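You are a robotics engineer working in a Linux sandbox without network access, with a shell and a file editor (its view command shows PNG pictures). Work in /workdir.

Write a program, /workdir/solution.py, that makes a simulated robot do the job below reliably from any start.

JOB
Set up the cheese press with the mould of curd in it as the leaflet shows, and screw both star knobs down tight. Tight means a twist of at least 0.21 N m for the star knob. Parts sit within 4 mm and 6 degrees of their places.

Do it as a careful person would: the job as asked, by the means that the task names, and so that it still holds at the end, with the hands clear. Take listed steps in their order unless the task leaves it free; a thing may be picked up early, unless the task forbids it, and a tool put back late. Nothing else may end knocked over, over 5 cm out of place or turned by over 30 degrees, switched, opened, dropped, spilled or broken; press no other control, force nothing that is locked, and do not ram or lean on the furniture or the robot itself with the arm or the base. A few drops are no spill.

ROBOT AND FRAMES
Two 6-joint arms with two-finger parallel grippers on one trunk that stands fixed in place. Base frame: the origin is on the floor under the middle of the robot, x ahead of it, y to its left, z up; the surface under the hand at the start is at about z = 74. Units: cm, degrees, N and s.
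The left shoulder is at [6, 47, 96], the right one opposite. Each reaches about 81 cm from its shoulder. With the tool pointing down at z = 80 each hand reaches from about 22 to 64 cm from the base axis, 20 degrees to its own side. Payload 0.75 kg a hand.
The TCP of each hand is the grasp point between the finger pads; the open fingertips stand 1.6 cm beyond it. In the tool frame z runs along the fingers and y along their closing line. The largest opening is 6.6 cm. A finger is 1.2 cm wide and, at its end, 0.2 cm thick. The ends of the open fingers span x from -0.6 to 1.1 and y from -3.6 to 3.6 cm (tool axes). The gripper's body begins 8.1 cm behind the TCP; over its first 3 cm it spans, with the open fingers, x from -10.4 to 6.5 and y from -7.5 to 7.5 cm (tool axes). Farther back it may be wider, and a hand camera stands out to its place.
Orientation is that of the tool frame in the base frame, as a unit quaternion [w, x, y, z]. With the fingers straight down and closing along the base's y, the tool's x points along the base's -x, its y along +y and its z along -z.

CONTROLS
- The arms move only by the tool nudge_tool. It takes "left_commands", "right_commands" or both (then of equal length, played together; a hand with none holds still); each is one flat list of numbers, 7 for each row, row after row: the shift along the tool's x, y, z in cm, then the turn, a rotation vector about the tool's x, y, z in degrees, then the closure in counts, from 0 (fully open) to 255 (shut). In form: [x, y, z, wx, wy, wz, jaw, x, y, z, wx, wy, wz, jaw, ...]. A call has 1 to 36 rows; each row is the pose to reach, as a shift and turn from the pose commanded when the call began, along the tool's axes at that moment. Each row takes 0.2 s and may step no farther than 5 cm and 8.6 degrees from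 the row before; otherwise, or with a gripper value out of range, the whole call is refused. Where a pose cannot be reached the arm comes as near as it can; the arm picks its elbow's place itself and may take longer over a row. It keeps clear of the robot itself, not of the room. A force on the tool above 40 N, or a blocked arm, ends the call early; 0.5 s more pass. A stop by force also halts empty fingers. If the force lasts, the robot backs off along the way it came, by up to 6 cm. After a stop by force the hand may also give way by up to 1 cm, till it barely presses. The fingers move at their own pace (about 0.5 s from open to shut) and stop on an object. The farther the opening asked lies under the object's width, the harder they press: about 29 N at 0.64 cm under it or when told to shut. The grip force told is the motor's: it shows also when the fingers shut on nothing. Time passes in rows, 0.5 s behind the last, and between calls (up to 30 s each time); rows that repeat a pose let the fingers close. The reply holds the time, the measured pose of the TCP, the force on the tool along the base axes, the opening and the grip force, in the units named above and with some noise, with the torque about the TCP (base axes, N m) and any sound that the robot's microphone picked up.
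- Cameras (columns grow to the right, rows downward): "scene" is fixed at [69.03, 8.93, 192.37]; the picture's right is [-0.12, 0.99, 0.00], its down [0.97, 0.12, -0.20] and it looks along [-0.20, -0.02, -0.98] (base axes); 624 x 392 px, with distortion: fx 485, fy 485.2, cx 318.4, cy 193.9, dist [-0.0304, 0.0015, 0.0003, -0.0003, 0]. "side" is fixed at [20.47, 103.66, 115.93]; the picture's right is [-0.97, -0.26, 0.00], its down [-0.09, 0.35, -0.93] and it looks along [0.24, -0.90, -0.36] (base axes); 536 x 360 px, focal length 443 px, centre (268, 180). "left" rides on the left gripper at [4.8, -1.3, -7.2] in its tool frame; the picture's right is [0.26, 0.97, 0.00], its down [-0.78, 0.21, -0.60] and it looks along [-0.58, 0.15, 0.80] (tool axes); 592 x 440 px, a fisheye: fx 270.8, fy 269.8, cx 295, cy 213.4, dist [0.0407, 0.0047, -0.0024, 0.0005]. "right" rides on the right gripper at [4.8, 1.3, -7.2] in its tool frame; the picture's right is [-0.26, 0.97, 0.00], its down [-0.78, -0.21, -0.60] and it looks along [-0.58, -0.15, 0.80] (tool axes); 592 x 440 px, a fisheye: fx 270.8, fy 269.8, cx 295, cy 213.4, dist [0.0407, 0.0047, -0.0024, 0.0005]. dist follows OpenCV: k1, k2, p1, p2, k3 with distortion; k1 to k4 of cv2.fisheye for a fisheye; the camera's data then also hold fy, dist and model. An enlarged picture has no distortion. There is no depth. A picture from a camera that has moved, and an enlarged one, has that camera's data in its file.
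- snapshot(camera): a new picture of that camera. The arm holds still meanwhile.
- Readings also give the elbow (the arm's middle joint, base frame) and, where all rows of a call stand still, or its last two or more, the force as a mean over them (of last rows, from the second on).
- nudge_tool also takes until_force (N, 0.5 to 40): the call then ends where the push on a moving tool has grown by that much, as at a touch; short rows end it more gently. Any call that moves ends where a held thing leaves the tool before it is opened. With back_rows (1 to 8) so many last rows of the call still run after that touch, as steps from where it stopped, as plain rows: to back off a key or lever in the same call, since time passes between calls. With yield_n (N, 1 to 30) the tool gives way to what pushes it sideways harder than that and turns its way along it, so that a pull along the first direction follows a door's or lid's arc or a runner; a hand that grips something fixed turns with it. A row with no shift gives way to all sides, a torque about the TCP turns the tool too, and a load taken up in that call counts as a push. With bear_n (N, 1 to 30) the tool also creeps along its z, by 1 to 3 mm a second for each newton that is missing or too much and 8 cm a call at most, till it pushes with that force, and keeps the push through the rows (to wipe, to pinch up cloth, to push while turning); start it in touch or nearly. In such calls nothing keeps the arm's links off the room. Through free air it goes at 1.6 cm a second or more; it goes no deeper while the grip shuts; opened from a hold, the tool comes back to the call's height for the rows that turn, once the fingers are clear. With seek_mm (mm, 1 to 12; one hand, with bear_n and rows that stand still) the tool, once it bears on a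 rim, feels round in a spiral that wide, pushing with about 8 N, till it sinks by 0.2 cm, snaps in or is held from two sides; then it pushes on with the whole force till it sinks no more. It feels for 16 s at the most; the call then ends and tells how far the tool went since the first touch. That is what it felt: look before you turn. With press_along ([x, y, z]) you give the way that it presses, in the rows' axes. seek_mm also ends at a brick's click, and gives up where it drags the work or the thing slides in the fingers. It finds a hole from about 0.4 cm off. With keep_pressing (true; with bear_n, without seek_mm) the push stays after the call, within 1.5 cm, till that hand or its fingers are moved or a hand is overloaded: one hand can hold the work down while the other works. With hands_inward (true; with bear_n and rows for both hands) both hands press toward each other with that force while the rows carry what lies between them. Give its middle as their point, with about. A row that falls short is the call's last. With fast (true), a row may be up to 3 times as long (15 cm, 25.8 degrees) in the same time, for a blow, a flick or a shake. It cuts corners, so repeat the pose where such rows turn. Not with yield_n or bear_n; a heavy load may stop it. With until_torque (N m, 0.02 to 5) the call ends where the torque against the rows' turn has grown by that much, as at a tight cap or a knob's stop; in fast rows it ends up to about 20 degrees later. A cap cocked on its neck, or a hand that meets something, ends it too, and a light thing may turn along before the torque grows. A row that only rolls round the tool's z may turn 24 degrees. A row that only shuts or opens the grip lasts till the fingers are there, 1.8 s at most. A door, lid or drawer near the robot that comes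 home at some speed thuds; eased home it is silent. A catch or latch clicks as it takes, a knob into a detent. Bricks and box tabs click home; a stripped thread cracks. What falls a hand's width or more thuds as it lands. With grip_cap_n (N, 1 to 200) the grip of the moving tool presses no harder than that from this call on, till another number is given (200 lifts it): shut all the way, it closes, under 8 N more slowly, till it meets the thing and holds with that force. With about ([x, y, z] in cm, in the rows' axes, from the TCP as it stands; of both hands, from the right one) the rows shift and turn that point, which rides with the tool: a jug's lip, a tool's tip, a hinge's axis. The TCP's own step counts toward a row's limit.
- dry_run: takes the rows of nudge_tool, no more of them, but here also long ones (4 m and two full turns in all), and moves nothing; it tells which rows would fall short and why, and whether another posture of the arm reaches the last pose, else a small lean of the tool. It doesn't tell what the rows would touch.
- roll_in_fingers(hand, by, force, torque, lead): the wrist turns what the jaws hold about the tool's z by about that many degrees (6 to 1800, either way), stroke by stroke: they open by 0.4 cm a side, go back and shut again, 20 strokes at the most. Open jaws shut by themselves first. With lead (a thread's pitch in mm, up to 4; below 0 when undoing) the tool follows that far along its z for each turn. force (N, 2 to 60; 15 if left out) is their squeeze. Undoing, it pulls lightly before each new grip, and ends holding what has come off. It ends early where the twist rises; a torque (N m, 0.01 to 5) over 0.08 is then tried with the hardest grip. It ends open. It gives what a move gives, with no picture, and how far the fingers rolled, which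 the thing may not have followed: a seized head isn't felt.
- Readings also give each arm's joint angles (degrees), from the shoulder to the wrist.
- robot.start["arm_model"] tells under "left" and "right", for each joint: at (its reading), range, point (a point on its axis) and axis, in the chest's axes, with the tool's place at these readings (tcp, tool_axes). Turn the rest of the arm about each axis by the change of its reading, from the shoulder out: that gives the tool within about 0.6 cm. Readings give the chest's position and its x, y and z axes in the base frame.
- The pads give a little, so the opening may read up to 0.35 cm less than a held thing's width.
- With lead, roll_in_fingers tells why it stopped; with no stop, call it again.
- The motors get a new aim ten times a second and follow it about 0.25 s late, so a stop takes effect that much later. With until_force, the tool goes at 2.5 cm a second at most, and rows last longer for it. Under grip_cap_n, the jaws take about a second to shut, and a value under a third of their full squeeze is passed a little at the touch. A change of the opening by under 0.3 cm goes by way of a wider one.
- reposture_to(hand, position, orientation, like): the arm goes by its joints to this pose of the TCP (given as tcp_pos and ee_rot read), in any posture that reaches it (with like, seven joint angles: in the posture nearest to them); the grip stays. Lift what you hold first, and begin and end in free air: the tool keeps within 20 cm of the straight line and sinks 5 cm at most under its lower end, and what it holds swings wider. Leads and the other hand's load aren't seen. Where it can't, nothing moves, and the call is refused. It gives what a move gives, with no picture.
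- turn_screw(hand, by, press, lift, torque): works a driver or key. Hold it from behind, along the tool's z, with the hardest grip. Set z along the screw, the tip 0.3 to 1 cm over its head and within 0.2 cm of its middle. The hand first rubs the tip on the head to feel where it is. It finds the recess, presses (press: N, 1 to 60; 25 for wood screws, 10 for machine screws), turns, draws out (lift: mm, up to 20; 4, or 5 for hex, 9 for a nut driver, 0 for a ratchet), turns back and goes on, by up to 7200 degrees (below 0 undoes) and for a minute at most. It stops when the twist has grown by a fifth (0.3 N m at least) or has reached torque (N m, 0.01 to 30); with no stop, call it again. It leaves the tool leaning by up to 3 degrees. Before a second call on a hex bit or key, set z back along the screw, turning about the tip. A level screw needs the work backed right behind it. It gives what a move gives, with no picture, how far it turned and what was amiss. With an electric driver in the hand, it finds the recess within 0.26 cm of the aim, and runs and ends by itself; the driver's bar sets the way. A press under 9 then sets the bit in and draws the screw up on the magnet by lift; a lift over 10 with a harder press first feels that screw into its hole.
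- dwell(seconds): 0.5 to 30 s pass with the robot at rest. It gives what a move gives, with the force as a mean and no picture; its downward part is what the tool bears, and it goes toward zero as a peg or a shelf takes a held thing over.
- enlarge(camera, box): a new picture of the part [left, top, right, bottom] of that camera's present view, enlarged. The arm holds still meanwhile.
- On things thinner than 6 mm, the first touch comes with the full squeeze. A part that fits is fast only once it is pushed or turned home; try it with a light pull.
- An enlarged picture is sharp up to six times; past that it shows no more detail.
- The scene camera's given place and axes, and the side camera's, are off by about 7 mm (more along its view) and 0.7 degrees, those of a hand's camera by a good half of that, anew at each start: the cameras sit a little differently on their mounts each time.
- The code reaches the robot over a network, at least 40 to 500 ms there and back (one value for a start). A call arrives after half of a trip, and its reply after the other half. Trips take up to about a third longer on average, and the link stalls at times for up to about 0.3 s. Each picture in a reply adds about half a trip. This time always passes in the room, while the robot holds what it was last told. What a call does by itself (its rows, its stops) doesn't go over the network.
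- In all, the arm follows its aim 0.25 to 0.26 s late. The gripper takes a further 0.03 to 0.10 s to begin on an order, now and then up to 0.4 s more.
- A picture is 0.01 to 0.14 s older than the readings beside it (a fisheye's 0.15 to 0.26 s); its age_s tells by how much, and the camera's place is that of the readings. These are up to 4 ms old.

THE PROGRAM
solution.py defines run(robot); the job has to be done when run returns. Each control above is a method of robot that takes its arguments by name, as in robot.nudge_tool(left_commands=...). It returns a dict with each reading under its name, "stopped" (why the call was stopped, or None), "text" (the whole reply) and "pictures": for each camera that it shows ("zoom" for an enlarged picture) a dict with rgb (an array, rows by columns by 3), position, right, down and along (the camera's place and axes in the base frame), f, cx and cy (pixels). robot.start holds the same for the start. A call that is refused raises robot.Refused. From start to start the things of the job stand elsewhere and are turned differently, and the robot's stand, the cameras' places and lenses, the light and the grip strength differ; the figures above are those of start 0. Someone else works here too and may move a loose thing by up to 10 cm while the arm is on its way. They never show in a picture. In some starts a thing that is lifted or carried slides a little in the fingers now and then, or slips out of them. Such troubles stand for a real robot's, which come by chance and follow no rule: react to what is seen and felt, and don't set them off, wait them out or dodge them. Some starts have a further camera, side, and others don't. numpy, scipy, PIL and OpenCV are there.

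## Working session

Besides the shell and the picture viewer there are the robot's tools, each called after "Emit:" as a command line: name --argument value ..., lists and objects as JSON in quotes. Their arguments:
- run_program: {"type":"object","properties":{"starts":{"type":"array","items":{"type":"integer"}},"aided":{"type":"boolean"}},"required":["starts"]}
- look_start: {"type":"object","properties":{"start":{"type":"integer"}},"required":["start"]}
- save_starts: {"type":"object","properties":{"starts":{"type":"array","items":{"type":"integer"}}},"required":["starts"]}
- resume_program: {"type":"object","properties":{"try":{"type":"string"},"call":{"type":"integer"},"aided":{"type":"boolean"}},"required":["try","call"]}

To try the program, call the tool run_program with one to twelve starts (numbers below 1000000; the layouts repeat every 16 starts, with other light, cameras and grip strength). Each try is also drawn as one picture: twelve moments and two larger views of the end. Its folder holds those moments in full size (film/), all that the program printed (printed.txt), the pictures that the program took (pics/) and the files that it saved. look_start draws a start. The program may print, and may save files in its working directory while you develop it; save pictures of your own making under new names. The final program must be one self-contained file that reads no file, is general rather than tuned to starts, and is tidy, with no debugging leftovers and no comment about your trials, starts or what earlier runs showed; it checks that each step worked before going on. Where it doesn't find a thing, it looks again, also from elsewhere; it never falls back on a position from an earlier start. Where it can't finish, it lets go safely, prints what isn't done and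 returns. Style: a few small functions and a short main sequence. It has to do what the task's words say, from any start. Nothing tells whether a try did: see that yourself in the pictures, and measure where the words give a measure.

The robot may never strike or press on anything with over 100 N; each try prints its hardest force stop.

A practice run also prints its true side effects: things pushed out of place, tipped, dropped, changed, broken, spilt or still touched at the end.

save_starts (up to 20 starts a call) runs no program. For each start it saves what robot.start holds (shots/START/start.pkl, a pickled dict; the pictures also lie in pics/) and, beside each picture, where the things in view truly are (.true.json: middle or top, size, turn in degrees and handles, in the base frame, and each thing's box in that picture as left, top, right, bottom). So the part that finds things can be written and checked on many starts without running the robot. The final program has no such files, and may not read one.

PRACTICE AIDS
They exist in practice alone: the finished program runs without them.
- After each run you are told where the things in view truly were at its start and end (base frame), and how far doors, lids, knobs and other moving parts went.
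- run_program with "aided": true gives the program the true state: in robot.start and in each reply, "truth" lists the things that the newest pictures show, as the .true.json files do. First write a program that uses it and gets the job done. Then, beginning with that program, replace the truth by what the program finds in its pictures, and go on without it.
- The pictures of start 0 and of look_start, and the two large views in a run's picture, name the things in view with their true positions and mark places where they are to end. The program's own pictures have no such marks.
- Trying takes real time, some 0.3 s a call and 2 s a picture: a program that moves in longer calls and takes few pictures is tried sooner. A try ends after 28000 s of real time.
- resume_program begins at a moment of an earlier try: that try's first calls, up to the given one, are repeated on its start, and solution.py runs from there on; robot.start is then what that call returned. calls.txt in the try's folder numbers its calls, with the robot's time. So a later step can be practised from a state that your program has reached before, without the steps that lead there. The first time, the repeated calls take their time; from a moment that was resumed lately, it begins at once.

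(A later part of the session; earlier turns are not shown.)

```bash
cd /workdir; cat src/a_geometry.py src/b_shapes.py src/c_parts.py
```

```text
"""Sets up the cheese press as its leaflet shows and screws both star knobs tight.

Lengths are in cm and angles in degrees. A pose is a 4 x 4 matrix in the frame of a map of
the table's wood grain, which also tells the hand cameras where they truly are.
"""
import itertools
from collections import Counter
from contextlib import suppress
from functools import cached_property, lru_cache

import cv2
import numpy as np
from numpy.linalg import inv, norm
from scipy.optimize import least_squares
from scipy.spatial.transform import Rotation

cv2.setNumThreads(1)
TABLE = 74.0
RANDOM = np.random.default_rng(0)


class Trouble(Exception):
    """A step did not work out."""


# ---------------------------------------------------------------- poses

def pose(place=(0, 0, 0), axes=np.eye(3)):
    place, axes = np.asarray(place, float), np.asarray(axes, float)
    T = np.zeros(np.broadcast_shapes(place.shape[:-1], axes.shape[:-2]) + (4, 4))
    T[..., :3, :3], T[..., :3, 3], T[..., 3, 3] = axes, place, 1
    return T


def shift(x=0, y=0, z=0):
    return pose(np.stack(np.broadcast_arrays(x, y, z), -1))


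def turn(axis, angle):
    i, j = {"x": (1, 2), "y": (2, 0), "z": (0, 1)}[axis]
    angle = np.radians(angle)
    T = np.tile(np.eye(4), np.shape(angle) + (1, 1))
    T[..., i, i] = T[..., j, j] = np.cos(angle)
    T[..., j, i], T[..., i, j] = np.sin(angle), -np.sin(angle)
    return T


def motion(step):
    """The pose for a shift and a rotation vector, six numbers in all."""
    step = np.asarray(step, float)
    return pose(step[..., :3], Rotation.from_rotvec(step[..., 3:], degrees=True).as_matrix())


def as_step(T):
    return np.concatenate([T[..., :3, 3], Rotation.from_matrix(T[..., :3, :3]).as_rotvec(degrees=True)], -1)


def between(A, B):
    """The step from pose A to pose B, along the axes of A."""
    return as_step(inv(A) @ B)


def carry(T, points):
    return points @ np.swapaxes(T[..., :3, :3], -1, -2) + (T[:3, 3] if T.ndim == 2 else T[:, None, :3, 3])


def heading(T):
    return np.degrees(np.arctan2(T[1, 0] - T[0, 1], T[0, 0] + T[1, 1]))


def slant(T):
    return np.degrees(np.arccos(np.clip(T[2, 2], -1, 1)))


def upright(T):
    return pose(T[:3, 3]) @ turn("z", heading(T))


def unit(v):
    return v / np.maximum(norm(v, axis=-1, keepdims=True), 1e-9)


def wrap(angle, period=360):
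    return (angle + period / 2) % period - period / 2


# ---------------------------------------------------------------- shapes

class Shape:
    """Solids, which hide and obstruct, and the edges that a camera sees of them."""

    def __init__(self, spacing=0.5, detail=0.015):
        self.spacing, self.detail = spacing, detail
        self.solids = np.zeros((0, 13), np.float32)
        self.edges = np.zeros((0, 7))
        self.points = np.zeros((0, 3))

    def wire(self, path, radius=0.0, seen=True):
        """An edge along a path, or both outlines of a round bar along it."""
        path = np.asarray(path, float)
        way = np.r_[0, np.cumsum(norm(np.diff(path, axis=0), axis=1))]
        count = max(2, int(way[-1] / self.spacing))
        at = (np.arange(count) + 0.5) / count * way[-1]
        along = lambda s: np.stack([np.interp(s, way, column) for column in path.T], -1)
        radii = np.interp(at, way, np.broadcast_to(radius, way.shape))
        samples = np.c_[along(at), unit(along(at + 0.02) - along(at - 0.02)), radii]
        self.points = np.r_[self.points, samples[:, :3]]
        if seen:
            self.edges = np.r_[self.edges, samples, samples[radii > 0] * [1, 1, 1, 1, 1, 1, -1]]
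        return self

    def outline(self, x, y, z, a, b, r, seen=True):
        """A level rectangle with half sides a and b and corners of radius r."""
        angle = np.radians(np.arange(4)[:, None] * 90 + np.linspace(0.01, 89.99, 13)).ravel()
        c, s = np.cos(angle), np.sin(angle)
        path = np.c_[x + np.sign(c) * (a - r) + r * c, y + np.sign(s) * (b - r) + r * s, z + 0 * c]
        return self.wire(np.r_[path, path[:1]], seen=seen)

    def taper(self, low, high, wall=0.0, seen="low high side"):
        """The solid between two outlines; with a wall it is hollow."""
        self.solids = np.r_[self.solids, np.float32([[*low, *high, wall]])]
        self.outline(*low, seen="low" in seen).outline(*high, seen="high" in seen)
        if wall:
            self.outline(*high[:3], *np.maximum(np.array(high[3:]) - wall, 0), seen="high" in seen)
        corners = {tuple((x + i * (a - r), y + j * (b - r), z) for x, y, z, a, b, r in (low, high))
                   for i in (-1, 1) for j in (-1, 1)}
        for corner in sorted(corners):
            self.wire(corner, (low[5], high[5]), seen="side" in seen)
        return self

    def box(self, a, b, z0, z1, r=0.0, at=(0, 0), **more):
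        return self.taper((*at, z0, a, b, r), (*at, z1, a, b, r), **more)

    def round(self, r, z0, z1, top=None, at=(0, 0), **more):
        return self.taper((*at, z0, r, r, r), (*at, z1, *[top or r] * 3), **more)

    def ring(self, r, z, at=(0, 0)):
        return self.outline(*at, z, r, r, r)

    @cached_property
    def middle(self):
        return (self.points.max(0) + self.points.min(0)) / 2

    @cached_property
    def half(self):
        return np.ptp(self.points, axis=0) / 2 + 0.2

    @cached_property
    def probes(self):
        """The outermost points, thinned out."""
        points = self.points[np.argsort(-norm(self.points - self.middle, axis=1))]
        return points[np.unique(points // 0.9, axis=0, return_index=True)[1]]

    def distance(self, points, within):
        """The distance of points from the solids, where it is less than `within`."""
        result = np.full(len(points), within, np.float32)
        near = np.all(abs(points - self.middle) < self.half + within, 1)
        px, py, pz = np.float32(points[near].T[:, :, None])
        low, high, wall = self.solids.T[:6, None], self.solids.T[6:12, None], self.solids[:, 12]
        x, y, _, a, b, r = low + np.clip((pz - low[2]) / (high[2] - low[2]), 0, 1) * (high - low)
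        corner = lambda u, v: np.hypot(np.maximum(u, 0), np.maximum(v, 0)) + np.minimum(np.maximum(u, v), 0)
        side = corner(abs(px - x) - a + r, abs(py - y) - b + r) - r
        side = np.where(wall > 0, abs(side + wall / 2) - wall / 2, side)
        result[near] = corner(side, np.maximum(low[2] - pz, pz - high[2])).min(1, initial=within)
        return result


def clearance(shape, poses, other, place, within):
    """The gaps between a shape at some poses and another shape, where they are less than `within`."""
    relative, gaps = inv(place) @ poses, np.full(len(poses), float(within))
    near = np.all(abs(carry(relative, shape.middle[None])[:, 0] - other.middle) < other.half + norm(shape.half) + within, 1)
    if near.any():
        for a, b, T in ((shape, other, relative[near]), (other, shape, inv(relative[near]))):
            found = b.distance(carry(T, a.probes).reshape(-1, 3), within).reshape(len(T), -1)
            gaps[near] = np.minimum(gaps[near], found.min(1))
    return gaps


def in_sight(points, eye, solids):
    """Which points no solid hides from the eye; solids are given as shape, pose and margin."""
    steps = np.minimum(0.9 * 1.09 ** np.arange(40) - 0.85, norm(eye - points, axis=1)[:, None] - 3.5)
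    trace = points[:, None] + steps[..., None] * unit(eye - points)[:, None]
    free = np.ones(len(points), bool)
    for shape, place, margin in solids:
        gaps = shape.distance(carry(inv(place), trace[free].reshape(-1, 3)), margin + 0.1)
        free[free] = gaps.reshape(-1, 40).min(1) > margin
    return free


# ---------------------------------------------------------------- the parts; x is the long side, z = 0 the foot

PLATE_TOP, ROD_TOP, ROD_SPAN = 2.95, 22.5, 10.0
SIDES = (-1, 1)


def base_shape():
    shape = Shape(0.4).box(12.97, 7.97, 0.4, PLATE_TOP, 0.2)
    for k in SIDES:
        at = (k * ROD_SPAN, 0)
        shape.round(0.89, PLATE_TOP, 3.4, at=at, seen="high side").round(0.37, 3.4, ROD_TOP - 0.1, at=at, seen="side")
        shape.round(0.37, ROD_TOP - 0.1, ROD_TOP, 0.31, at=at, seen="high")
        for at in ((4 * k, 5.95), (4 * k, -5.95), (7.45 * k, 0)):
            shape.round(0.4, PLATE_TOP, 3.6, at=at, seen="side").round(0.4, 3.6, 4.15, 0.12, at=at, seen="side high")
    return shape


def grid_shape():
    shape = Shape(0.4).box(6.55, 5.05, 0, 0.7)
    for k in SIDES:
        shape.box(0.22, 1.5, 0.7, 4.18, at=(5.88 * k, 0), seen="high side")
        for at in ((3.25 * k, 3.25), (3.25 * k, -3.25)):
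            shape.round(0.4, 0.7, 1.4, at=at, seen="side").round(0.4, 1.4, 2.1, 0.1, at=at, seen="")
    for k in range(-4, 5, 2):
        shape.outline(1.1 * k, 0, 0.7, 0.195, 4.0, 0)
    return shape


def knob_shape():
    shape = Shape(0.12).round(0.9, 0, 1.1, seen="low side").round(1.44, 1.1, 2.1, seen="")
    angle = np.radians(np.arange(0, 361, 5))
    rim = (1.6 + 0.142 * np.cos(6 * angle))[:, None] * np.c_[np.cos(angle), np.sin(angle)]
    for z in (1.1, 2.1):
        shape.wire(np.c_[rim, 0 * angle + z])
    for lobe in rim[:-1:12]:
        shape.round(0.45, 1.1, 2.1, at=lobe * (1 - 0.45 / 1.742), seen="")
    return shape


def spring_shape():
    shape = Shape(0.15, detail=0.035).round(0.75, 0.15, 3.1, wall=0.18, seen="side")
    angle = np.radians(np.arange(0, 361, 10))
    for z in (0.2, 3.07):
        shape.wire(np.c_[0.655 * np.cos(angle), 0.655 * np.sin(angle), 0 * angle + z], 0.095)
    return shape


def bar_shape():
    shape = Shape(0.3).box(12, 2.01, 0, 1.97)
    shape.spacing = 0.08
    return shape.ring(0.48, 1.97, (ROD_SPAN, 0)).ring(0.48, 1.97, (-ROD_SPAN, 0))


def board_shape():
    shape = Shape(0.4).box(5.5, 8, 0, 0.8)
    for k in SIDES:
        shape.round(0.9, 0.8, 1.8, at=(2.5 * k, -0.5), seen="side")
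        shape.round(0.36, 0.8, 2.4, at=(2.5 * k, -5.5), seen="side high")
    return shape


@lru_cache(maxsize=64)
def finger_shape(width):
    """The two fingers in the tool's frame, without their roots."""
    shape = Shape(0.25)
    for k in SIDES:
        shape.taper((-0.13, k * (width / 2 + 1.56), -3.5, 1.89, 1.0, 0), (0.35, k * (width / 2 + 0.05), 1.6, 0.5, 0.05, 0),
                    seen="high side")
    return shape


@lru_cache(maxsize=64)
def palm_shape(width, side):
    """The roots of the fingers, the rail, the cameras and the wrist."""
    shape = Shape(1.0).box(2.4, 7.5, -11.1, -8.1).box(3.2, 3.2, -HAND - 2, -11.1, 1.5)
    for k in SIDES:
        shape.taper((0.1, k * (width / 2 + 1.9), -5.0, 2.6, 1.15, 0), (-0.1, k * (width / 2 + 1.56), -3.4, 1.95, 1.0, 0))
        shape.box(2.7, 1.15, -8.1, -5.0, 0.3, (0.15, k * (width / 2 + 1.9)))
    return shape.box(1.4, 1.3, -10.0, -7.1, at=(5.2, -1.4 if side == "left" else 1.4)).box(2.6, 2.3, -14, -8.1, at=(-7.9, 0))


HAND = 19.97
FOREARM_SHAPE = Shape(1.5).box(17, 3.2, -3.2, 3.2, 1.0, (15, 0))
BASE, GRID, KNOB, SPRING, BAR, BOARD = base_shape(), grid_shape(), knob_shape(), spring_shape(), bar_shape(), board_shape()
PAN = Shape(0.4).box(6.96, 5.48, 0, 2.37, 0.6, wall=0.24, seen="low high").box(6.8, 5.3, 0, 0.25, 0.6, seen="")
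MOULD = Shape(0.3).round(4.1, 0, 7.2, wall=0.32).round(3.75, 0, 5.1, seen="")
FOLLOWER = Shape(0.25).round(3.6, 0, 0.69).round(1.05, 0.69, 3.8, seen="high side").round(1.05, 3.8, 4, 0.92, seen="high")
BLOCK = Shape(0.25).round(2.4, 0, 5.55)
WASHER = Shape(0.12).round(1.4, 0.04, 0.45, seen="low side").round(1.4, 0.45, 0.5, 1.36, seen="high").ring(0.57, 0.5)
LEAFLET = Shape(1.0).taper((9.6, 0, 0, 9.6, 21, 0), (13.6, 0, 26.5, 0.2, 21, 0), seen="low side")
STAND = Shape(2.0).box(8.6, 61, 0, 10, at=(8.6, 0))
SPINS = np.arange(0, 360, 15)


class Kind:
    """A kind of thing: its shape, its looks from above, and the ways to hold it.

    `period` is the turn after which it looks the same, 0 if it is round. `colour` is that of
    its `face` (half sides, corner radius, height) against the table.
    """

    def __init__(self, name, shape, period, colour, face, *ways):
        self.name, self.shape, self.period, self.colour, self.face = name, shape, period, colour, face
        self.holds = np.array(sum(ways, []), float)
        self.radius = norm(shape.half[:2]) if period > 60 else shape.half[0]


def holds(places, thick, beyond=0.8, effort=0):
    """Places for the pads (x, y, z, heading), where the thing is so thick and the fingertips reach so far beyond."""
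    return [(*place, thick, beyond, effort) for place in places]


def all_round(height, spins=SPINS):
    return [(0, 0, height, spin) for spin in spins]


def along(xs, ys, height):
    return [(x, y, height, spin) for x in xs for y in ys for spin in (0, 180)]


def across(xs, ys, height):
    return [(x, y, height, spin) for x in xs for y in ys for spin in (90, 270)]


KINDS = {kind.name: kind for kind in (
    Kind("base", BASE, 180, (-0.36, -0.34, 0.42), (13, 8, 0.2, PLATE_TOP)),
    Kind("stand", STAND, 360, (-1.2, -0.3, 0.4), (8.6, 61, 0, 10)),
    Kind("leaflet", LEAFLET, 360, (0.35, -0.33, 0.42), (7, 21, 0, 6.2)),
    Kind("peg board", BOARD, 360, (-0.72, 0.02, -0.08), (5.5, 8, 0, 0.8)),
    Kind("draining grid", GRID, 180, (-0.42, -0.82, 0.77), (6.55, 5.05, 0, 0.7),
         holds(across([-5.88, 5.88], [0], 3.1), 0.5, 1.0), holds(across([-5.88, 5.88], [-0.7, 0.7], 3.2), 0.5, 0.7, 12),
         holds(along([-5.88, 5.88], [0], 3.3), 3.0, 0.8, 30)),
    Kind("follower", FOLLOWER, 0, (-0.44, -0.98, 0.85), (3.6, 3.6, 3.6, 0.7), holds(all_round(3.0), 2.2)),
    Kind("whey pan", PAN, 180, (0.25, -0.29, 0.3), (7, 5.5, 0.6, 2.0),
         holds(along([-3, 0, 3], [-5.36, 5.36], 1.75) + across([-6.85, 6.85], [-2.5, 0, 2.5], 1.75), 0.3)),
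    Kind("cross bar", BAR, 180, (0.23, -0.2, 0.14), (12, 2, 0, 2), holds(along(range(-6, 7, 2), [0], 1.3), 4.0, 0.7)),
    Kind("mould", MOULD, 0, (0.08, -0.34, 0.25), (4.1, 4.1, 4.1, 4.2),
         holds([(3.95 * np.cos(np.radians(a)), 3.95 * np.sin(np.radians(a)), 6.55, a + 90 * k) for a in SPINS for k in SIDES], 0.3)),
    Kind("pressing block", BLOCK, 0, (0.28, -0.21, 0.19), (2.4, 2.4, 2.4, 4.2),
         holds(all_round(4.2), 4.8, 1.0), holds(all_round(4.9), 4.8, 0.4, 15)),
    Kind("star knob", KNOB, 60, (-1.08, -0.23, 0.35), (1.5, 1.5, 1.5, 2.1), holds(all_round(1.6, range(0, 360, 60)), 3.1, 0.6)),
    Kind("washer", WASHER, 0, (-0.45, -0.09, -0.8), (1.4, 1.4, 1.4, 0.5),
         holds(all_round(0.2), 2.8, 0.5), holds(all_round(0.15), 2.8, 0.0, 10)),
    Kind("spring", SPRING, 0, (0.0, -0.27, 0.35), (0.8, 0.8, 0.8, 1.7),
         holds(all_round(2.2), 1.6), holds(all_round(2.6), 1.6, 0.6, 15)))}


class Thing:
    """One thing in the room. It is `seated` once it has its place in the press; `entry` is how deep it is in its guides."""

    def __init__(self, kind, place):
        self.kind, self.name, self.shape, self.pose = kind, kind.name, kind.shape, place
        self.seated, self.entry = kind.name == "base", 0.0
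```

```bash
cd /workdir; cat src/d_vision.py src/e_table.py src/f_survey.py
```

```text
# ---------------------------------------------------------------- pictures

def blur(image, sigma):
    return cv2.GaussianBlur(image, (0, 0), sigma)


class View:
    """A picture, with the lens and the pose of its camera; the pose is corrected `like` that of another."""

    def __init__(self, picture, like=None):
        self.rgb = np.ascontiguousarray(picture["rgb"][..., :3])
        axes = np.array([picture["right"], picture["down"], picture["along"]]).T
        self.told = pose(picture["position"], Rotation.from_matrix(axes).as_matrix())
        self.pose = like.pose @ inv(like.told) @ self.told if like else self.told
        self.focal = np.array([picture["f"], picture.get("fy", picture["f"])])
        self.centre = np.array([picture["cx"], picture["cy"]])
        self.fisheye = picture.get("model") == "fisheye"
        self.dist = picture.get("dist", [0] * 5)
        self.size = np.array(self.rgb.shape[1::-1])

    def project(self, points):
        X, k = (points - self.pose[:3, 3]) @ self.pose[:3, :3], self.dist
        if self.fisheye:
            r = np.hypot(X[..., :1], X[..., 1:2])
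            t = np.arctan2(r, X[..., 2:])
            xy = X[..., :2] * t * np.polyval([*k[3::-1], 1], np.minimum(t * t, 2.5)) / np.maximum(r, 1e-9)
        else:
            xy = X[..., :2] / np.maximum(X[..., 2:], 1e-3)
            r2 = (xy * xy).sum(-1, keepdims=True)
            skew = np.array([k[3], k[2]])
            xy = xy * (np.polyval([k[4], k[1], k[0], 1], np.minimum(r2, 2)) + 2 * (xy @ skew)[..., None]) + r2 * skew
        return xy * self.focal + self.centre

    def shows(self, pixels, border=3):
        inside = np.all((pixels > border) & (pixels < self.size - 1 - border), -1)
        return inside & (norm(pixels - self.centre, axis=-1) < 1.15 * self.focal[0]) if self.fisheye else inside

    def frame(self, points, border=4):
        """The box of the picture that holds these points."""
        pixels = self.project(points)
        box = np.r_[pixels.min(0) - border, pixels.max(0) + border]
        return np.clip(box, 0, np.tile(self.size, 2)).astype(int).tolist()


def sample(image, pixels):
    flat = np.float32(pixels).reshape(len(pixels), -1, 2)
    return cv2.remap(image, flat, None, cv2.INTER_LINEAR, borderMode=cv2.BORDER_REPLICATE).reshape(
        pixels.shape[:-1] + image.shape[2:])


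# ---------------------------------------------------------------- fitting shapes to pictures

def visible_edges(bodies, view, others, most=450):
    """Points and directions of the edges of placed shapes that a view shows."""
    eye = view.pose[:3, 3]
    points = np.concatenate([carry(T, shape.edges[:, :3]) for shape, T in bodies])
    tangents = np.concatenate([shape.edges[:, 3:6] @ T[:3, :3].T for shape, T in bodies])
    points += np.concatenate([shape.edges[:, 6:] for shape, _ in bodies]) * unit(np.cross(tangents, points - eye))
    keep = view.shows(view.project(points)) & (norm(np.cross(tangents, unit(points - eye)), axis=1) > 0.15)
    nearness = keep / norm(points - eye, axis=1) ** 2
    keep &= np.arange(len(keep)) * 0.618 % 1 * nearness.sum() < 1.5 * most * nearness
    keep[keep] = in_sight(points[keep], eye, [*others, *[(shape, T, -0.03) for shape, T in bodies]])
    return points[keep], tangents[keep]


def edge_profiles(view, points, tangents, moves, span, detail):
    """How strongly the picture shows each edge when moved across itself, step by step.

    Also gives the steps by which each of the moves carries each edge.
    """
    pixels = view.project(points)
    along = unit(view.project(points + 0.01 * tangents) - pixels)
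    across = along[:, ::-1] * [1, -1]
    slopes = np.stack([((view.project(carry(M, points)) - pixels) * across).sum(1) for M in moves], 1) * 100
    depth = norm(points - view.pose[:3, 3], axis=1) / view.focal[0]
    step = max(0.8, detail / np.median(depth), np.percentile(norm(slopes, axis=1), 85) * span / 20)
    grid = (np.arange(-22, 23)[:, None, None] * across[:, None, None]
            + np.array([-1.5, 0, 1.5])[:, None] * along[:, None, None])
    shrink = min(1.0, 1.5 / step)
    image = np.log(np.float32(view.rgb) + 20)
    image = blur(cv2.resize(image, None, fx=shrink, fy=shrink, interpolation=cv2.INTER_AREA), 0.6 * step * shrink)
    colours = sample(image, (pixels[:, None, None] + step * grid + 0.5) * shrink - 0.5)
    mean = colours.mean(2)
    strength = norm(mean[:, 2:] - mean[:, :-2], axis=-1)
    crosswise = norm(colours[:, 1:-1, 2] - colours[:, 1:-1, 0], axis=-1) / 1.5
    strength = np.maximum(strength - 0.7 * crosswise, 0)
    return strength, slopes / step


def edge_peaks(strength):
    """For each step of a profile the nearest edge, and a score that peaks at clear edges."""
    left, mid, right = strength[:, :-2], strength[:, 1:-1], strength[:, 2:]
    rival = cv2.dilate(np.float32(mid), np.ones((1, 7)))
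    weight = np.where((mid >= left) & (mid > right) & (mid > 0.3 * rival), mid ** 2 / (mid ** 2 + 0.07 ** 2), 0)
    place = np.arange(-20, 21) + np.clip((right - left) / (2 * (2 * mid - left - right) + 1e-6), -0.5, 0.5)
    score = np.zeros_like(mid)
    nearest = np.zeros_like(mid)
    for offset in range(-3, 4):
        there = np.roll(place, offset, 1)
        value = np.roll(weight, offset, 1) * np.exp(-0.5 * ((there - np.arange(-20, 21)) / 1.2) ** 2)
        nearest = np.where(value > score, there, nearest)
        score = np.maximum(score, value)
    return score, nearest


def best_shift(score, slopes, start, span):
    """The move, in units of its spread, that lays most edges on edges of the picture."""
    rows, count = np.arange(len(score)) * 41, slopes.shape[1]
    weight = min(1.0, 150 / len(score))
    tries = RANDOM.normal(size=(1500, count)) * span / 2.5
    tries[0] = 0
    for scale in (0.12, 0.07, 0.04, 0.02, 0):
        steps = np.rint(tries @ slopes.T).astype(int)
        merit = weight * np.where(abs(steps) <= 20, score.ravel()[rows + np.clip(steps, -20, 20) + 20], 0).sum(1)
        best = tries[np.argsort(0.7 * ((tries + start) ** 2).sum(1) - merit)[:12]]
        tries = np.r_[best, np.repeat(best, 30, 0) + RANDOM.normal(size=(360, count)) * span * scale]
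    return best[0]


def settle(score, nearest, slopes, start, move):
    """Refines a move by least squares; also gives each edge's score and the move's covariance."""
    rows = np.arange(len(score))
    for _ in range(6):
        steps = slopes @ move
        index = np.clip(np.rint(steps).astype(int), -20, 20) + 20
        weight = score[rows, index] * min(1.0, 150 / len(score))
        normal = slopes.T @ (slopes * weight[:, None]) + np.eye(len(move))
        move = np.linalg.solve(normal, slopes.T @ (weight * nearest[rows, index]) - start)
    return move, score[rows, index], inv(normal)


class Fit:
    """The motion that lays the edges of some placed shapes on those in the pictures.

    `spread` says how far they may be off, along and about the axes of the pose `frame`, as six
    numbers or as a covariance; `others` lists what may stand in front of them.
    """

    def __init__(self, bodies, spread, frame, views, others=()):
        basis = np.diag(spread)[np.nonzero(spread)] if np.ndim(spread) == 1 else np.linalg.cholesky(spread).T
        moved = lambda units: frame @ motion(units @ basis) @ inv(frame)
        detail, total = max(shape.detail for shape, _ in bodies), np.zeros(len(basis))
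        self.change, self.match, self.count, self.covariance = np.eye(4), 0.0, 0, basis.T @ basis
        for span in (3, 1, 0.33, 0.1):
            placed = [(shape, self.change @ T) for shape, T in bodies]
            moves = moved(total + 0.01 * np.eye(len(basis))) @ inv(self.change)
            seen = [(view, *visible_edges(placed, view, others)) for view in views]
            found = [edge_profiles(*edges, moves, span, detail) for edges in seen if len(edges[1]) > 3]
            if not found:
                self.change, self.match, self.count = np.eye(4), 0.0, 0
                break
            strength, slopes = map(np.concatenate, zip(*found))
            score, nearest = edge_peaks(strength)
            move, scores, covariance = settle(score, nearest, slopes, total, best_shift(score, slopes, total, span))
            total = total + move
            self.change, self.match, self.count = moved(total), scores.mean(), len(scores)
            self.covariance = basis.T @ covariance @ basis
            if np.percentile(norm(slopes, axis=1), 85) * span < 15:
                break
        self.pose = self.change @ bodies[0][1]


# ---------------------------------------------------------------- the table as a map

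def wood(rgb):
    r, g, b = np.moveaxis(blur(np.float32(rgb), 1.0) + 1, -1, 0)
    hue = (g - b) / np.maximum(r - b, 1)
    return (r > 90) & (r - b > 0.17 * r) & (hue > 0.25) & (hue < 0.66)


def grain(rgb, valid):
    """The fine pattern of the wood, freed of light and shade."""
    weight = np.float32(valid)
    mean = lambda image, sigma: blur(image * weight, sigma) / np.maximum(blur(weight, sigma), 1e-3)
    light = np.log(np.float32(rgb[..., 1]) + rgb[..., 2] + 20)
    detail = mean(light, 0.9) - mean(light, 4.5)
    return np.clip(detail / np.sqrt(mean(detail * detail, 9) + 0.004 ** 2), -2, 2) * weight


def from_above(view, image, corner, cells, cell):
    """The image as it lies on the table, on a grid of cells along x and y."""
    x, y = [start + cell * (4 * np.arange(-1, count // 4 + 2) + 1.5) for start, count in zip(corner, cells)]
    pixels = np.float32(view.project(np.stack(np.broadcast_arrays(x[:, None], y, TABLE), -1)))
    pixels = cv2.resize(pixels, None, fx=4, fy=4)[4:4 + cells[0], 4:4 + cells[1]]
    return cv2.remap(image, pixels, None, cv2.INTER_LINEAR)


def mosaic(views, images, corner, cells, cell):
    """Joins images made from the views; each cell comes from the view that has it most central."""
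    result, best = None, np.zeros(cells, np.float32)
    for view, image in zip(views, images):
        inner = cv2.distanceTransform(np.pad(np.ones(view.size[::-1] - 2, np.uint8), 1), cv2.DIST_L1, 3)
        inner = from_above(view, inner, corner, cells, cell)
        result = image * 0 if result is None else result
        result[inner > best] = image[inner > best]
        best = np.maximum(best, inner)
    return result


def grain_from_above(view, corner, cells, cell):
    valid = cv2.erode(np.uint8(wood(view.rgb)) * 255, np.ones((5, 5)), borderValue=0)
    rgb, valid = [from_above(view, image, corner, cells, cell) for image in (view.rgb, valid)]
    return grain(rgb, valid > 250)


def patch_offset(patch, window):
    """Where a patch of grain lies in a window, from its middle, and how sharply."""
    used = np.float32(patch != 0)
    energy = cv2.matchTemplate(window * window, used, cv2.TM_CCORR) + 0.05 * used.sum()
    fit = cv2.matchTemplate(window, patch, cv2.TM_CCORR) / np.sqrt((patch * patch).sum() * energy)
    i, j = np.unravel_index(fit.argmax(), fit.shape)
    if fit[i, j] < 0.45 or min(i, j) == 0 or max(i, j) == len(fit) - 1:
        return None
    q = fit[i - 1:i + 2, j - 1:j + 2]
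    mixed = (q[2, 0] + q[0, 2] - q[0, 0] - q[2, 2]) / 4
    curve = np.array([[2 * q[1, 1] - q[0, 1] - q[2, 1], mixed], [mixed, 2 * q[1, 1] - q[1, 0] - q[1, 2]]])
    values, vectors = np.linalg.eigh(curve)
    if values[0] < 1e-4:
        return None
    fine = np.linalg.solve(curve, np.array([q[2, 1] - q[0, 1], q[1, 2] - q[1, 0]]) / 2)
    sharpness = (vectors * np.sqrt(values * used.mean() * 4 / (1.05 - fit[i, j]))).T
    return np.array([i, j]) - len(fit) // 2 + np.clip(fine, -1.5, 1.5), sharpness


def agreed_motion(A, b, spread):
    """Solves the pairs of equations A x = b that agree; gives x, its covariance and their count."""
    prior = np.diag(1 / np.square(spread))
    AA, Ab = np.einsum("nik,nil->nkl", A, A), np.einsum("nik,ni->nk", A, b)
    picks = RANDOM.integers(0, len(A), (400, 3))
    tries = np.linalg.solve(AA[picks].sum(1) + prior, Ab[picks].sum(1)[..., None])[..., 0]
    misses = ((A @ tries.T - b[..., None]) ** 2).sum(1)
    x = tries[(np.minimum(misses, 4).sum(0) + 0.5 * (tries @ prior * tries).sum(1)).argmin()]
    for _ in range(8):
        misses = ((A @ x - b) ** 2).sum(1)
        weight = 1 / (1 + misses) ** 2
        normal = (AA * weight[:, None, None]).sum(0) + prior
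        x = np.linalg.solve(normal, weight @ Ab)
    return x, inv(normal), (misses < 2).sum()


class TableMap:
    """The wood grain as the scene camera sees it."""
    CORNER, CELLS, CELL = np.array([12.0, -72.0]), (780, 1440), 0.1

    def __init__(self, views):
        grid = self.CORNER, self.CELLS, self.CELL
        self.grain = mosaic(views, (grain_from_above(view, *grid) for view in views), *grid)

    def matches(self, view, size, reach, shrink):
        """Places on the table as the view has them, their offsets on the map and their weights."""
        eye, height = view.pose[:2, 3], view.pose[2, 3] - TABLE
        span = min(20 + 0.7 * height, 40)
        middle = (eye + 0.4 * span * view.pose[:2, 2] - self.CORNER) / self.CELL
        low, high = [np.clip(middle + k * span / self.CELL, 0, self.CELLS).astype(int) for k in (-1, 1)]
        corner = self.CORNER + low * self.CELL
        seen = grain_from_above(view, corner, high - low, self.CELL)
        known = self.grain[low[0]:high[0], low[1]:high[1]]
        if shrink > 1:
            seen, known = [blur(image, 0.6 * shrink)[::shrink, ::shrink] for image in (seen, known)]
        cell = self.CELL * shrink
        n, m = int(size / cell), int(reach / cell)
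        known, found = np.pad(known, m), []
        for i, j in itertools.product(*[range(0, count - n, n * 3 // 4) for count in seen.shape]):
            patch = seen[i:i + n, j:j + n]
            if np.count_nonzero(patch) < 0.4 * n * n:
                continue
            place = corner + (np.array([i, j]) + np.argwhere(patch).mean(0)) * cell
            match = norm(place - eye) < 4.5 * height and patch_offset(patch, known[i:i + n + 2 * m, j:j + n + 2 * m])
            if match:
                found.append((place, match[0] * cell, match[1] / cell))
        return [np.array(column) for column in zip(*found)]

    def locate(self, view, rough):
        """Corrects the pose of a view. Gives its covariance (base axes), or None and no change."""
        first = view.pose
        spread = [1.5] * 3 + [4.5] * 3 if rough else [0.5] * 3 + [1.2] * 3
        for stage in [(8, 5, 2)] * rough + [(7, 1.8, 2), (5, 0.7, 1)] + [(5, 0.4, 1)] * rough:
            found = self.matches(view, *stage)
            if not found or len(found[0]) < 6:
                view.pose = first
                return None
            places, offsets, weights = found
            rays = np.c_[places, np.full(len(places), TABLE)] - view.pose[:3, 3]
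            moves = [np.broadcast_to(axis, rays.shape) for axis in np.eye(3)]
            moves = np.stack(moves + [np.radians(np.cross(axis, rays)) for axis in np.eye(3)], -1)
            slopes = moves[:, :2] - (rays[:, :2] / rays[:, 2:])[..., None] * moves[:, 2:]
            x, covariance, count = agreed_motion(weights @ slopes, (weights @ offsets[..., None])[..., 0], spread)
            view.pose = pose(view.pose[:3, 3]) @ motion(x) @ pose(axes=view.pose[:3, :3])
        if count < 8:
            view.pose = first
            return None
        return covariance


# ---------------------------------------------------------------- finding things

SURE, LIKELY = 1.6, 1.2


def screens(things, margin=0.05):
    return [(thing.shape, thing.pose, margin) for thing in things]


def level_spread(kind, shifted, turned, raised=0.0):
    """How far a thing that stands upright may be off."""
    return [shifted, shifted, raised, 0, 0, turned * {0: 0, 60: 3}.get(kind.period, 1)]


def colours(rgb):
    """Brightness, redness and blueness, as logarithms."""
    light = np.log(blur(np.float32(rgb), 0.8) + 20)
    return np.stack([light.mean(-1), light[..., 0] - light[..., 1], light[..., 2] - light[..., 1]], -1)


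def face_points(kind):
    """Points on the upper face of a kind of thing, and points just around it."""
    a, b, r, height = kind.face
    spacing, rim = (a + b) / 7, 0.5 + 0.04 * a
    on, around = Shape(spacing), Shape(spacing).outline(0, 0, 0, a + rim, b + rim, r + rim)
    for scale in (0.85, 0.55):
        on.outline(0, 0, 0, a * scale, b * scale, r * scale)
    place = shift(3.15, 0, height) @ turn("y", -63) if kind.name == "leaflet" else shift(z=height)
    return carry(place, on.points), carry(place, around.points)


def rest_height(kind, place, things):
    """The height of what lies under a thing."""
    for thing in things:
        x, y = carry(inv(thing.pose), np.r_[place[:2], TABLE])[:2]
        a, b, _, height = thing.kind.face
        if thing.name == "peg board" and kind.name == "washer" and np.hypot(abs(x) - 2.5, y + 0.5) < 1.5:
            return TABLE + 1.8
        if thing.name in ("peg board", "base") and kind.radius < 3 and abs(x) < a - 0.3 and abs(y) < b - 0.3:
            return TABLE + height
    return TABLE


class Survey:
    """The colours on the table, as seen from one place."""
    CORNER, CELLS, CELL = TableMap.CORNER, (390, 720), 0.2

    def __init__(self, views):
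        self.views, self.eye = views, views[0].pose[:3, 3]
        grid = self.CORNER, self.CELLS, self.CELL
        images = (colours(view.rgb) for view in views)
        images = (image - np.median(image[wood(view.rgb)], 0) for view, image in zip(views, images))
        self.colours = mosaic(views, (from_above(view, image, *grid) for view, image in zip(views, images)), *grid)

    def cells(self, points):
        """The columns and rows of the cells that show these points."""
        rays = points - self.eye
        return ((rays[..., :2] * (TABLE - self.eye[2]) / rays[..., 2:] + self.eye[:2] - self.CORNER) / self.CELL)[..., ::-1]

    def covered(self, things):
        """The cells that known things cover, and those that they cover with a face for others to stand on."""
        masks = np.zeros((2, *self.CELLS), np.uint8)
        for thing in things:
            for n, (x, y, z0, a, b, r, x1, y1, z1, a1, b1, r1, _) in enumerate(thing.shape.solids):
                points = Shape(0.5).outline(x, y, z0, a, b, r).outline(x1, y1, z1, a1, b1, r1).points
                hull = cv2.convexHull(np.int32(np.rint(self.cells(carry(thing.pose, points)))))
                cv2.fillConvexPoly(masks[int(thing.name == "peg board" or thing.name == "base" and n == 0)], hull, 1)
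        return cv2.dilate(masks[0], np.ones((5, 5))), masks[1]

    def likeness(self, colour, tolerance):
        return np.float32(np.exp(-0.25 * (((self.colours - colour) / tolerance) ** 2).sum(-1)))

    def scores(self, kind, places, headings, likeness, ground):
        """How well the kind's face covers its colour, with ground around it, at these places and headings."""
        on, around = [self.cells(carry(turn("z", headings), points) + places[:, None, None]) for points in face_points(kind)]
        score = sample(likeness, on).mean(-1) - 0.6 * sample(likeness, around).mean(-1)
        return score if kind.name == "leaflet" else score * np.minimum(0.4 + sample(ground, around).mean(-1), 1)

    def guesses(self, kind, things):
        """Poses at which the colours suggest such a thing, the likeliest first, with their scores."""
        hidden, support = self.covered(things)
        table, plate = [self.likeness(colour, (0.19, 0.08, 0.08)) for colour in ((-0.08, 0, -0.03), KINDS["base"].colour)]
        likeness = self.likeness(kind.colour, np.array([0.28, 0.06, 0.08]) + abs(np.array(kind.colour)) * [0.1, 0.18, 0.2])
        likeness = np.maximum(likeness - table - plate * support, 0) * ((hidden == 0) & ((support == 0) | (kind.radius < 3)))
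        ground = np.maximum(table, hidden | support)
        size = min(kind.face[:2])
        stride = int(np.clip(size, 1, 5))
        cells = np.argwhere(blur(likeness, size * 2)[::stride, ::stride] > 0.2) * stride
        middle = face_points(kind)[0].mean(0)
        share = 1 - middle[2] / (self.eye[2] - TABLE)
        places = self.eye[:2] + (self.CORNER + cells * self.CELL - self.eye[:2]) * share - middle[:2]
        places = np.c_[places, np.full(len(places), TABLE)][(places[:, 0] > 17) & (abs(places[:, 1]) < 68)]
        headings = np.arange(-24, 25, 4) if kind.name == "leaflet" else np.arange(0, 180 if kind.period > 60 else 1, 6)
        if not len(places):
            return
        scores = np.concatenate([self.scores(kind, part, headings, likeness, ground)
                                 for part in np.array_split(places, len(places) // 200 + 1)])
        while scores.max() > 0.15:
            i, j = np.unravel_index(scores.argmax(), scores.shape)
            score, place = scores[i, j], places[i].copy()
            scores[norm(places - place, axis=1) < size + 1] = 0
            lift = rest_height(kind, place, things) - TABLE
            place += lift * (self.eye - place) / (self.eye - place)[2]
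            yield pose(place) @ turn("z", headings[j]), score

    def find(self, kind, things):
        """The likeliest thing of a kind that is not among the known things, as its merit and the thing."""
        best = 0.0, None
        spread = level_spread(kind, 0.4 + 0.08 * kind.shape.half[2], 3)
        spins = {60: (0, 20, 40), 360: (0, 180) if kind.name == "peg board" else (0,)}.get(kind.period, (0,))
        for rank, (guess, score) in enumerate(itertools.islice(self.guesses(kind, things), 4 + 4 * len(self.views))):
            if best[0] > score + 1.7 or best[0] > SURE and rank > 4:
                break
            for spin in spins:
                fit = Fit([(kind.shape, guess @ turn("z", spin))], spread, guess, self.views, screens(things))
                merit = score + 2 * fit.match * min(1, fit.count / 100)
                best = (merit, Thing(kind, fit.pose)) if merit > best[0] else best
        return best


def likeliest(surveys, kind, things, least):
    """The best find of these surveys if it has so much merit, else None."""
    merit, thing = max((survey.find(kind, things) for survey in surveys), key=lambda find: find[0])
    return thing if merit > least else None
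```

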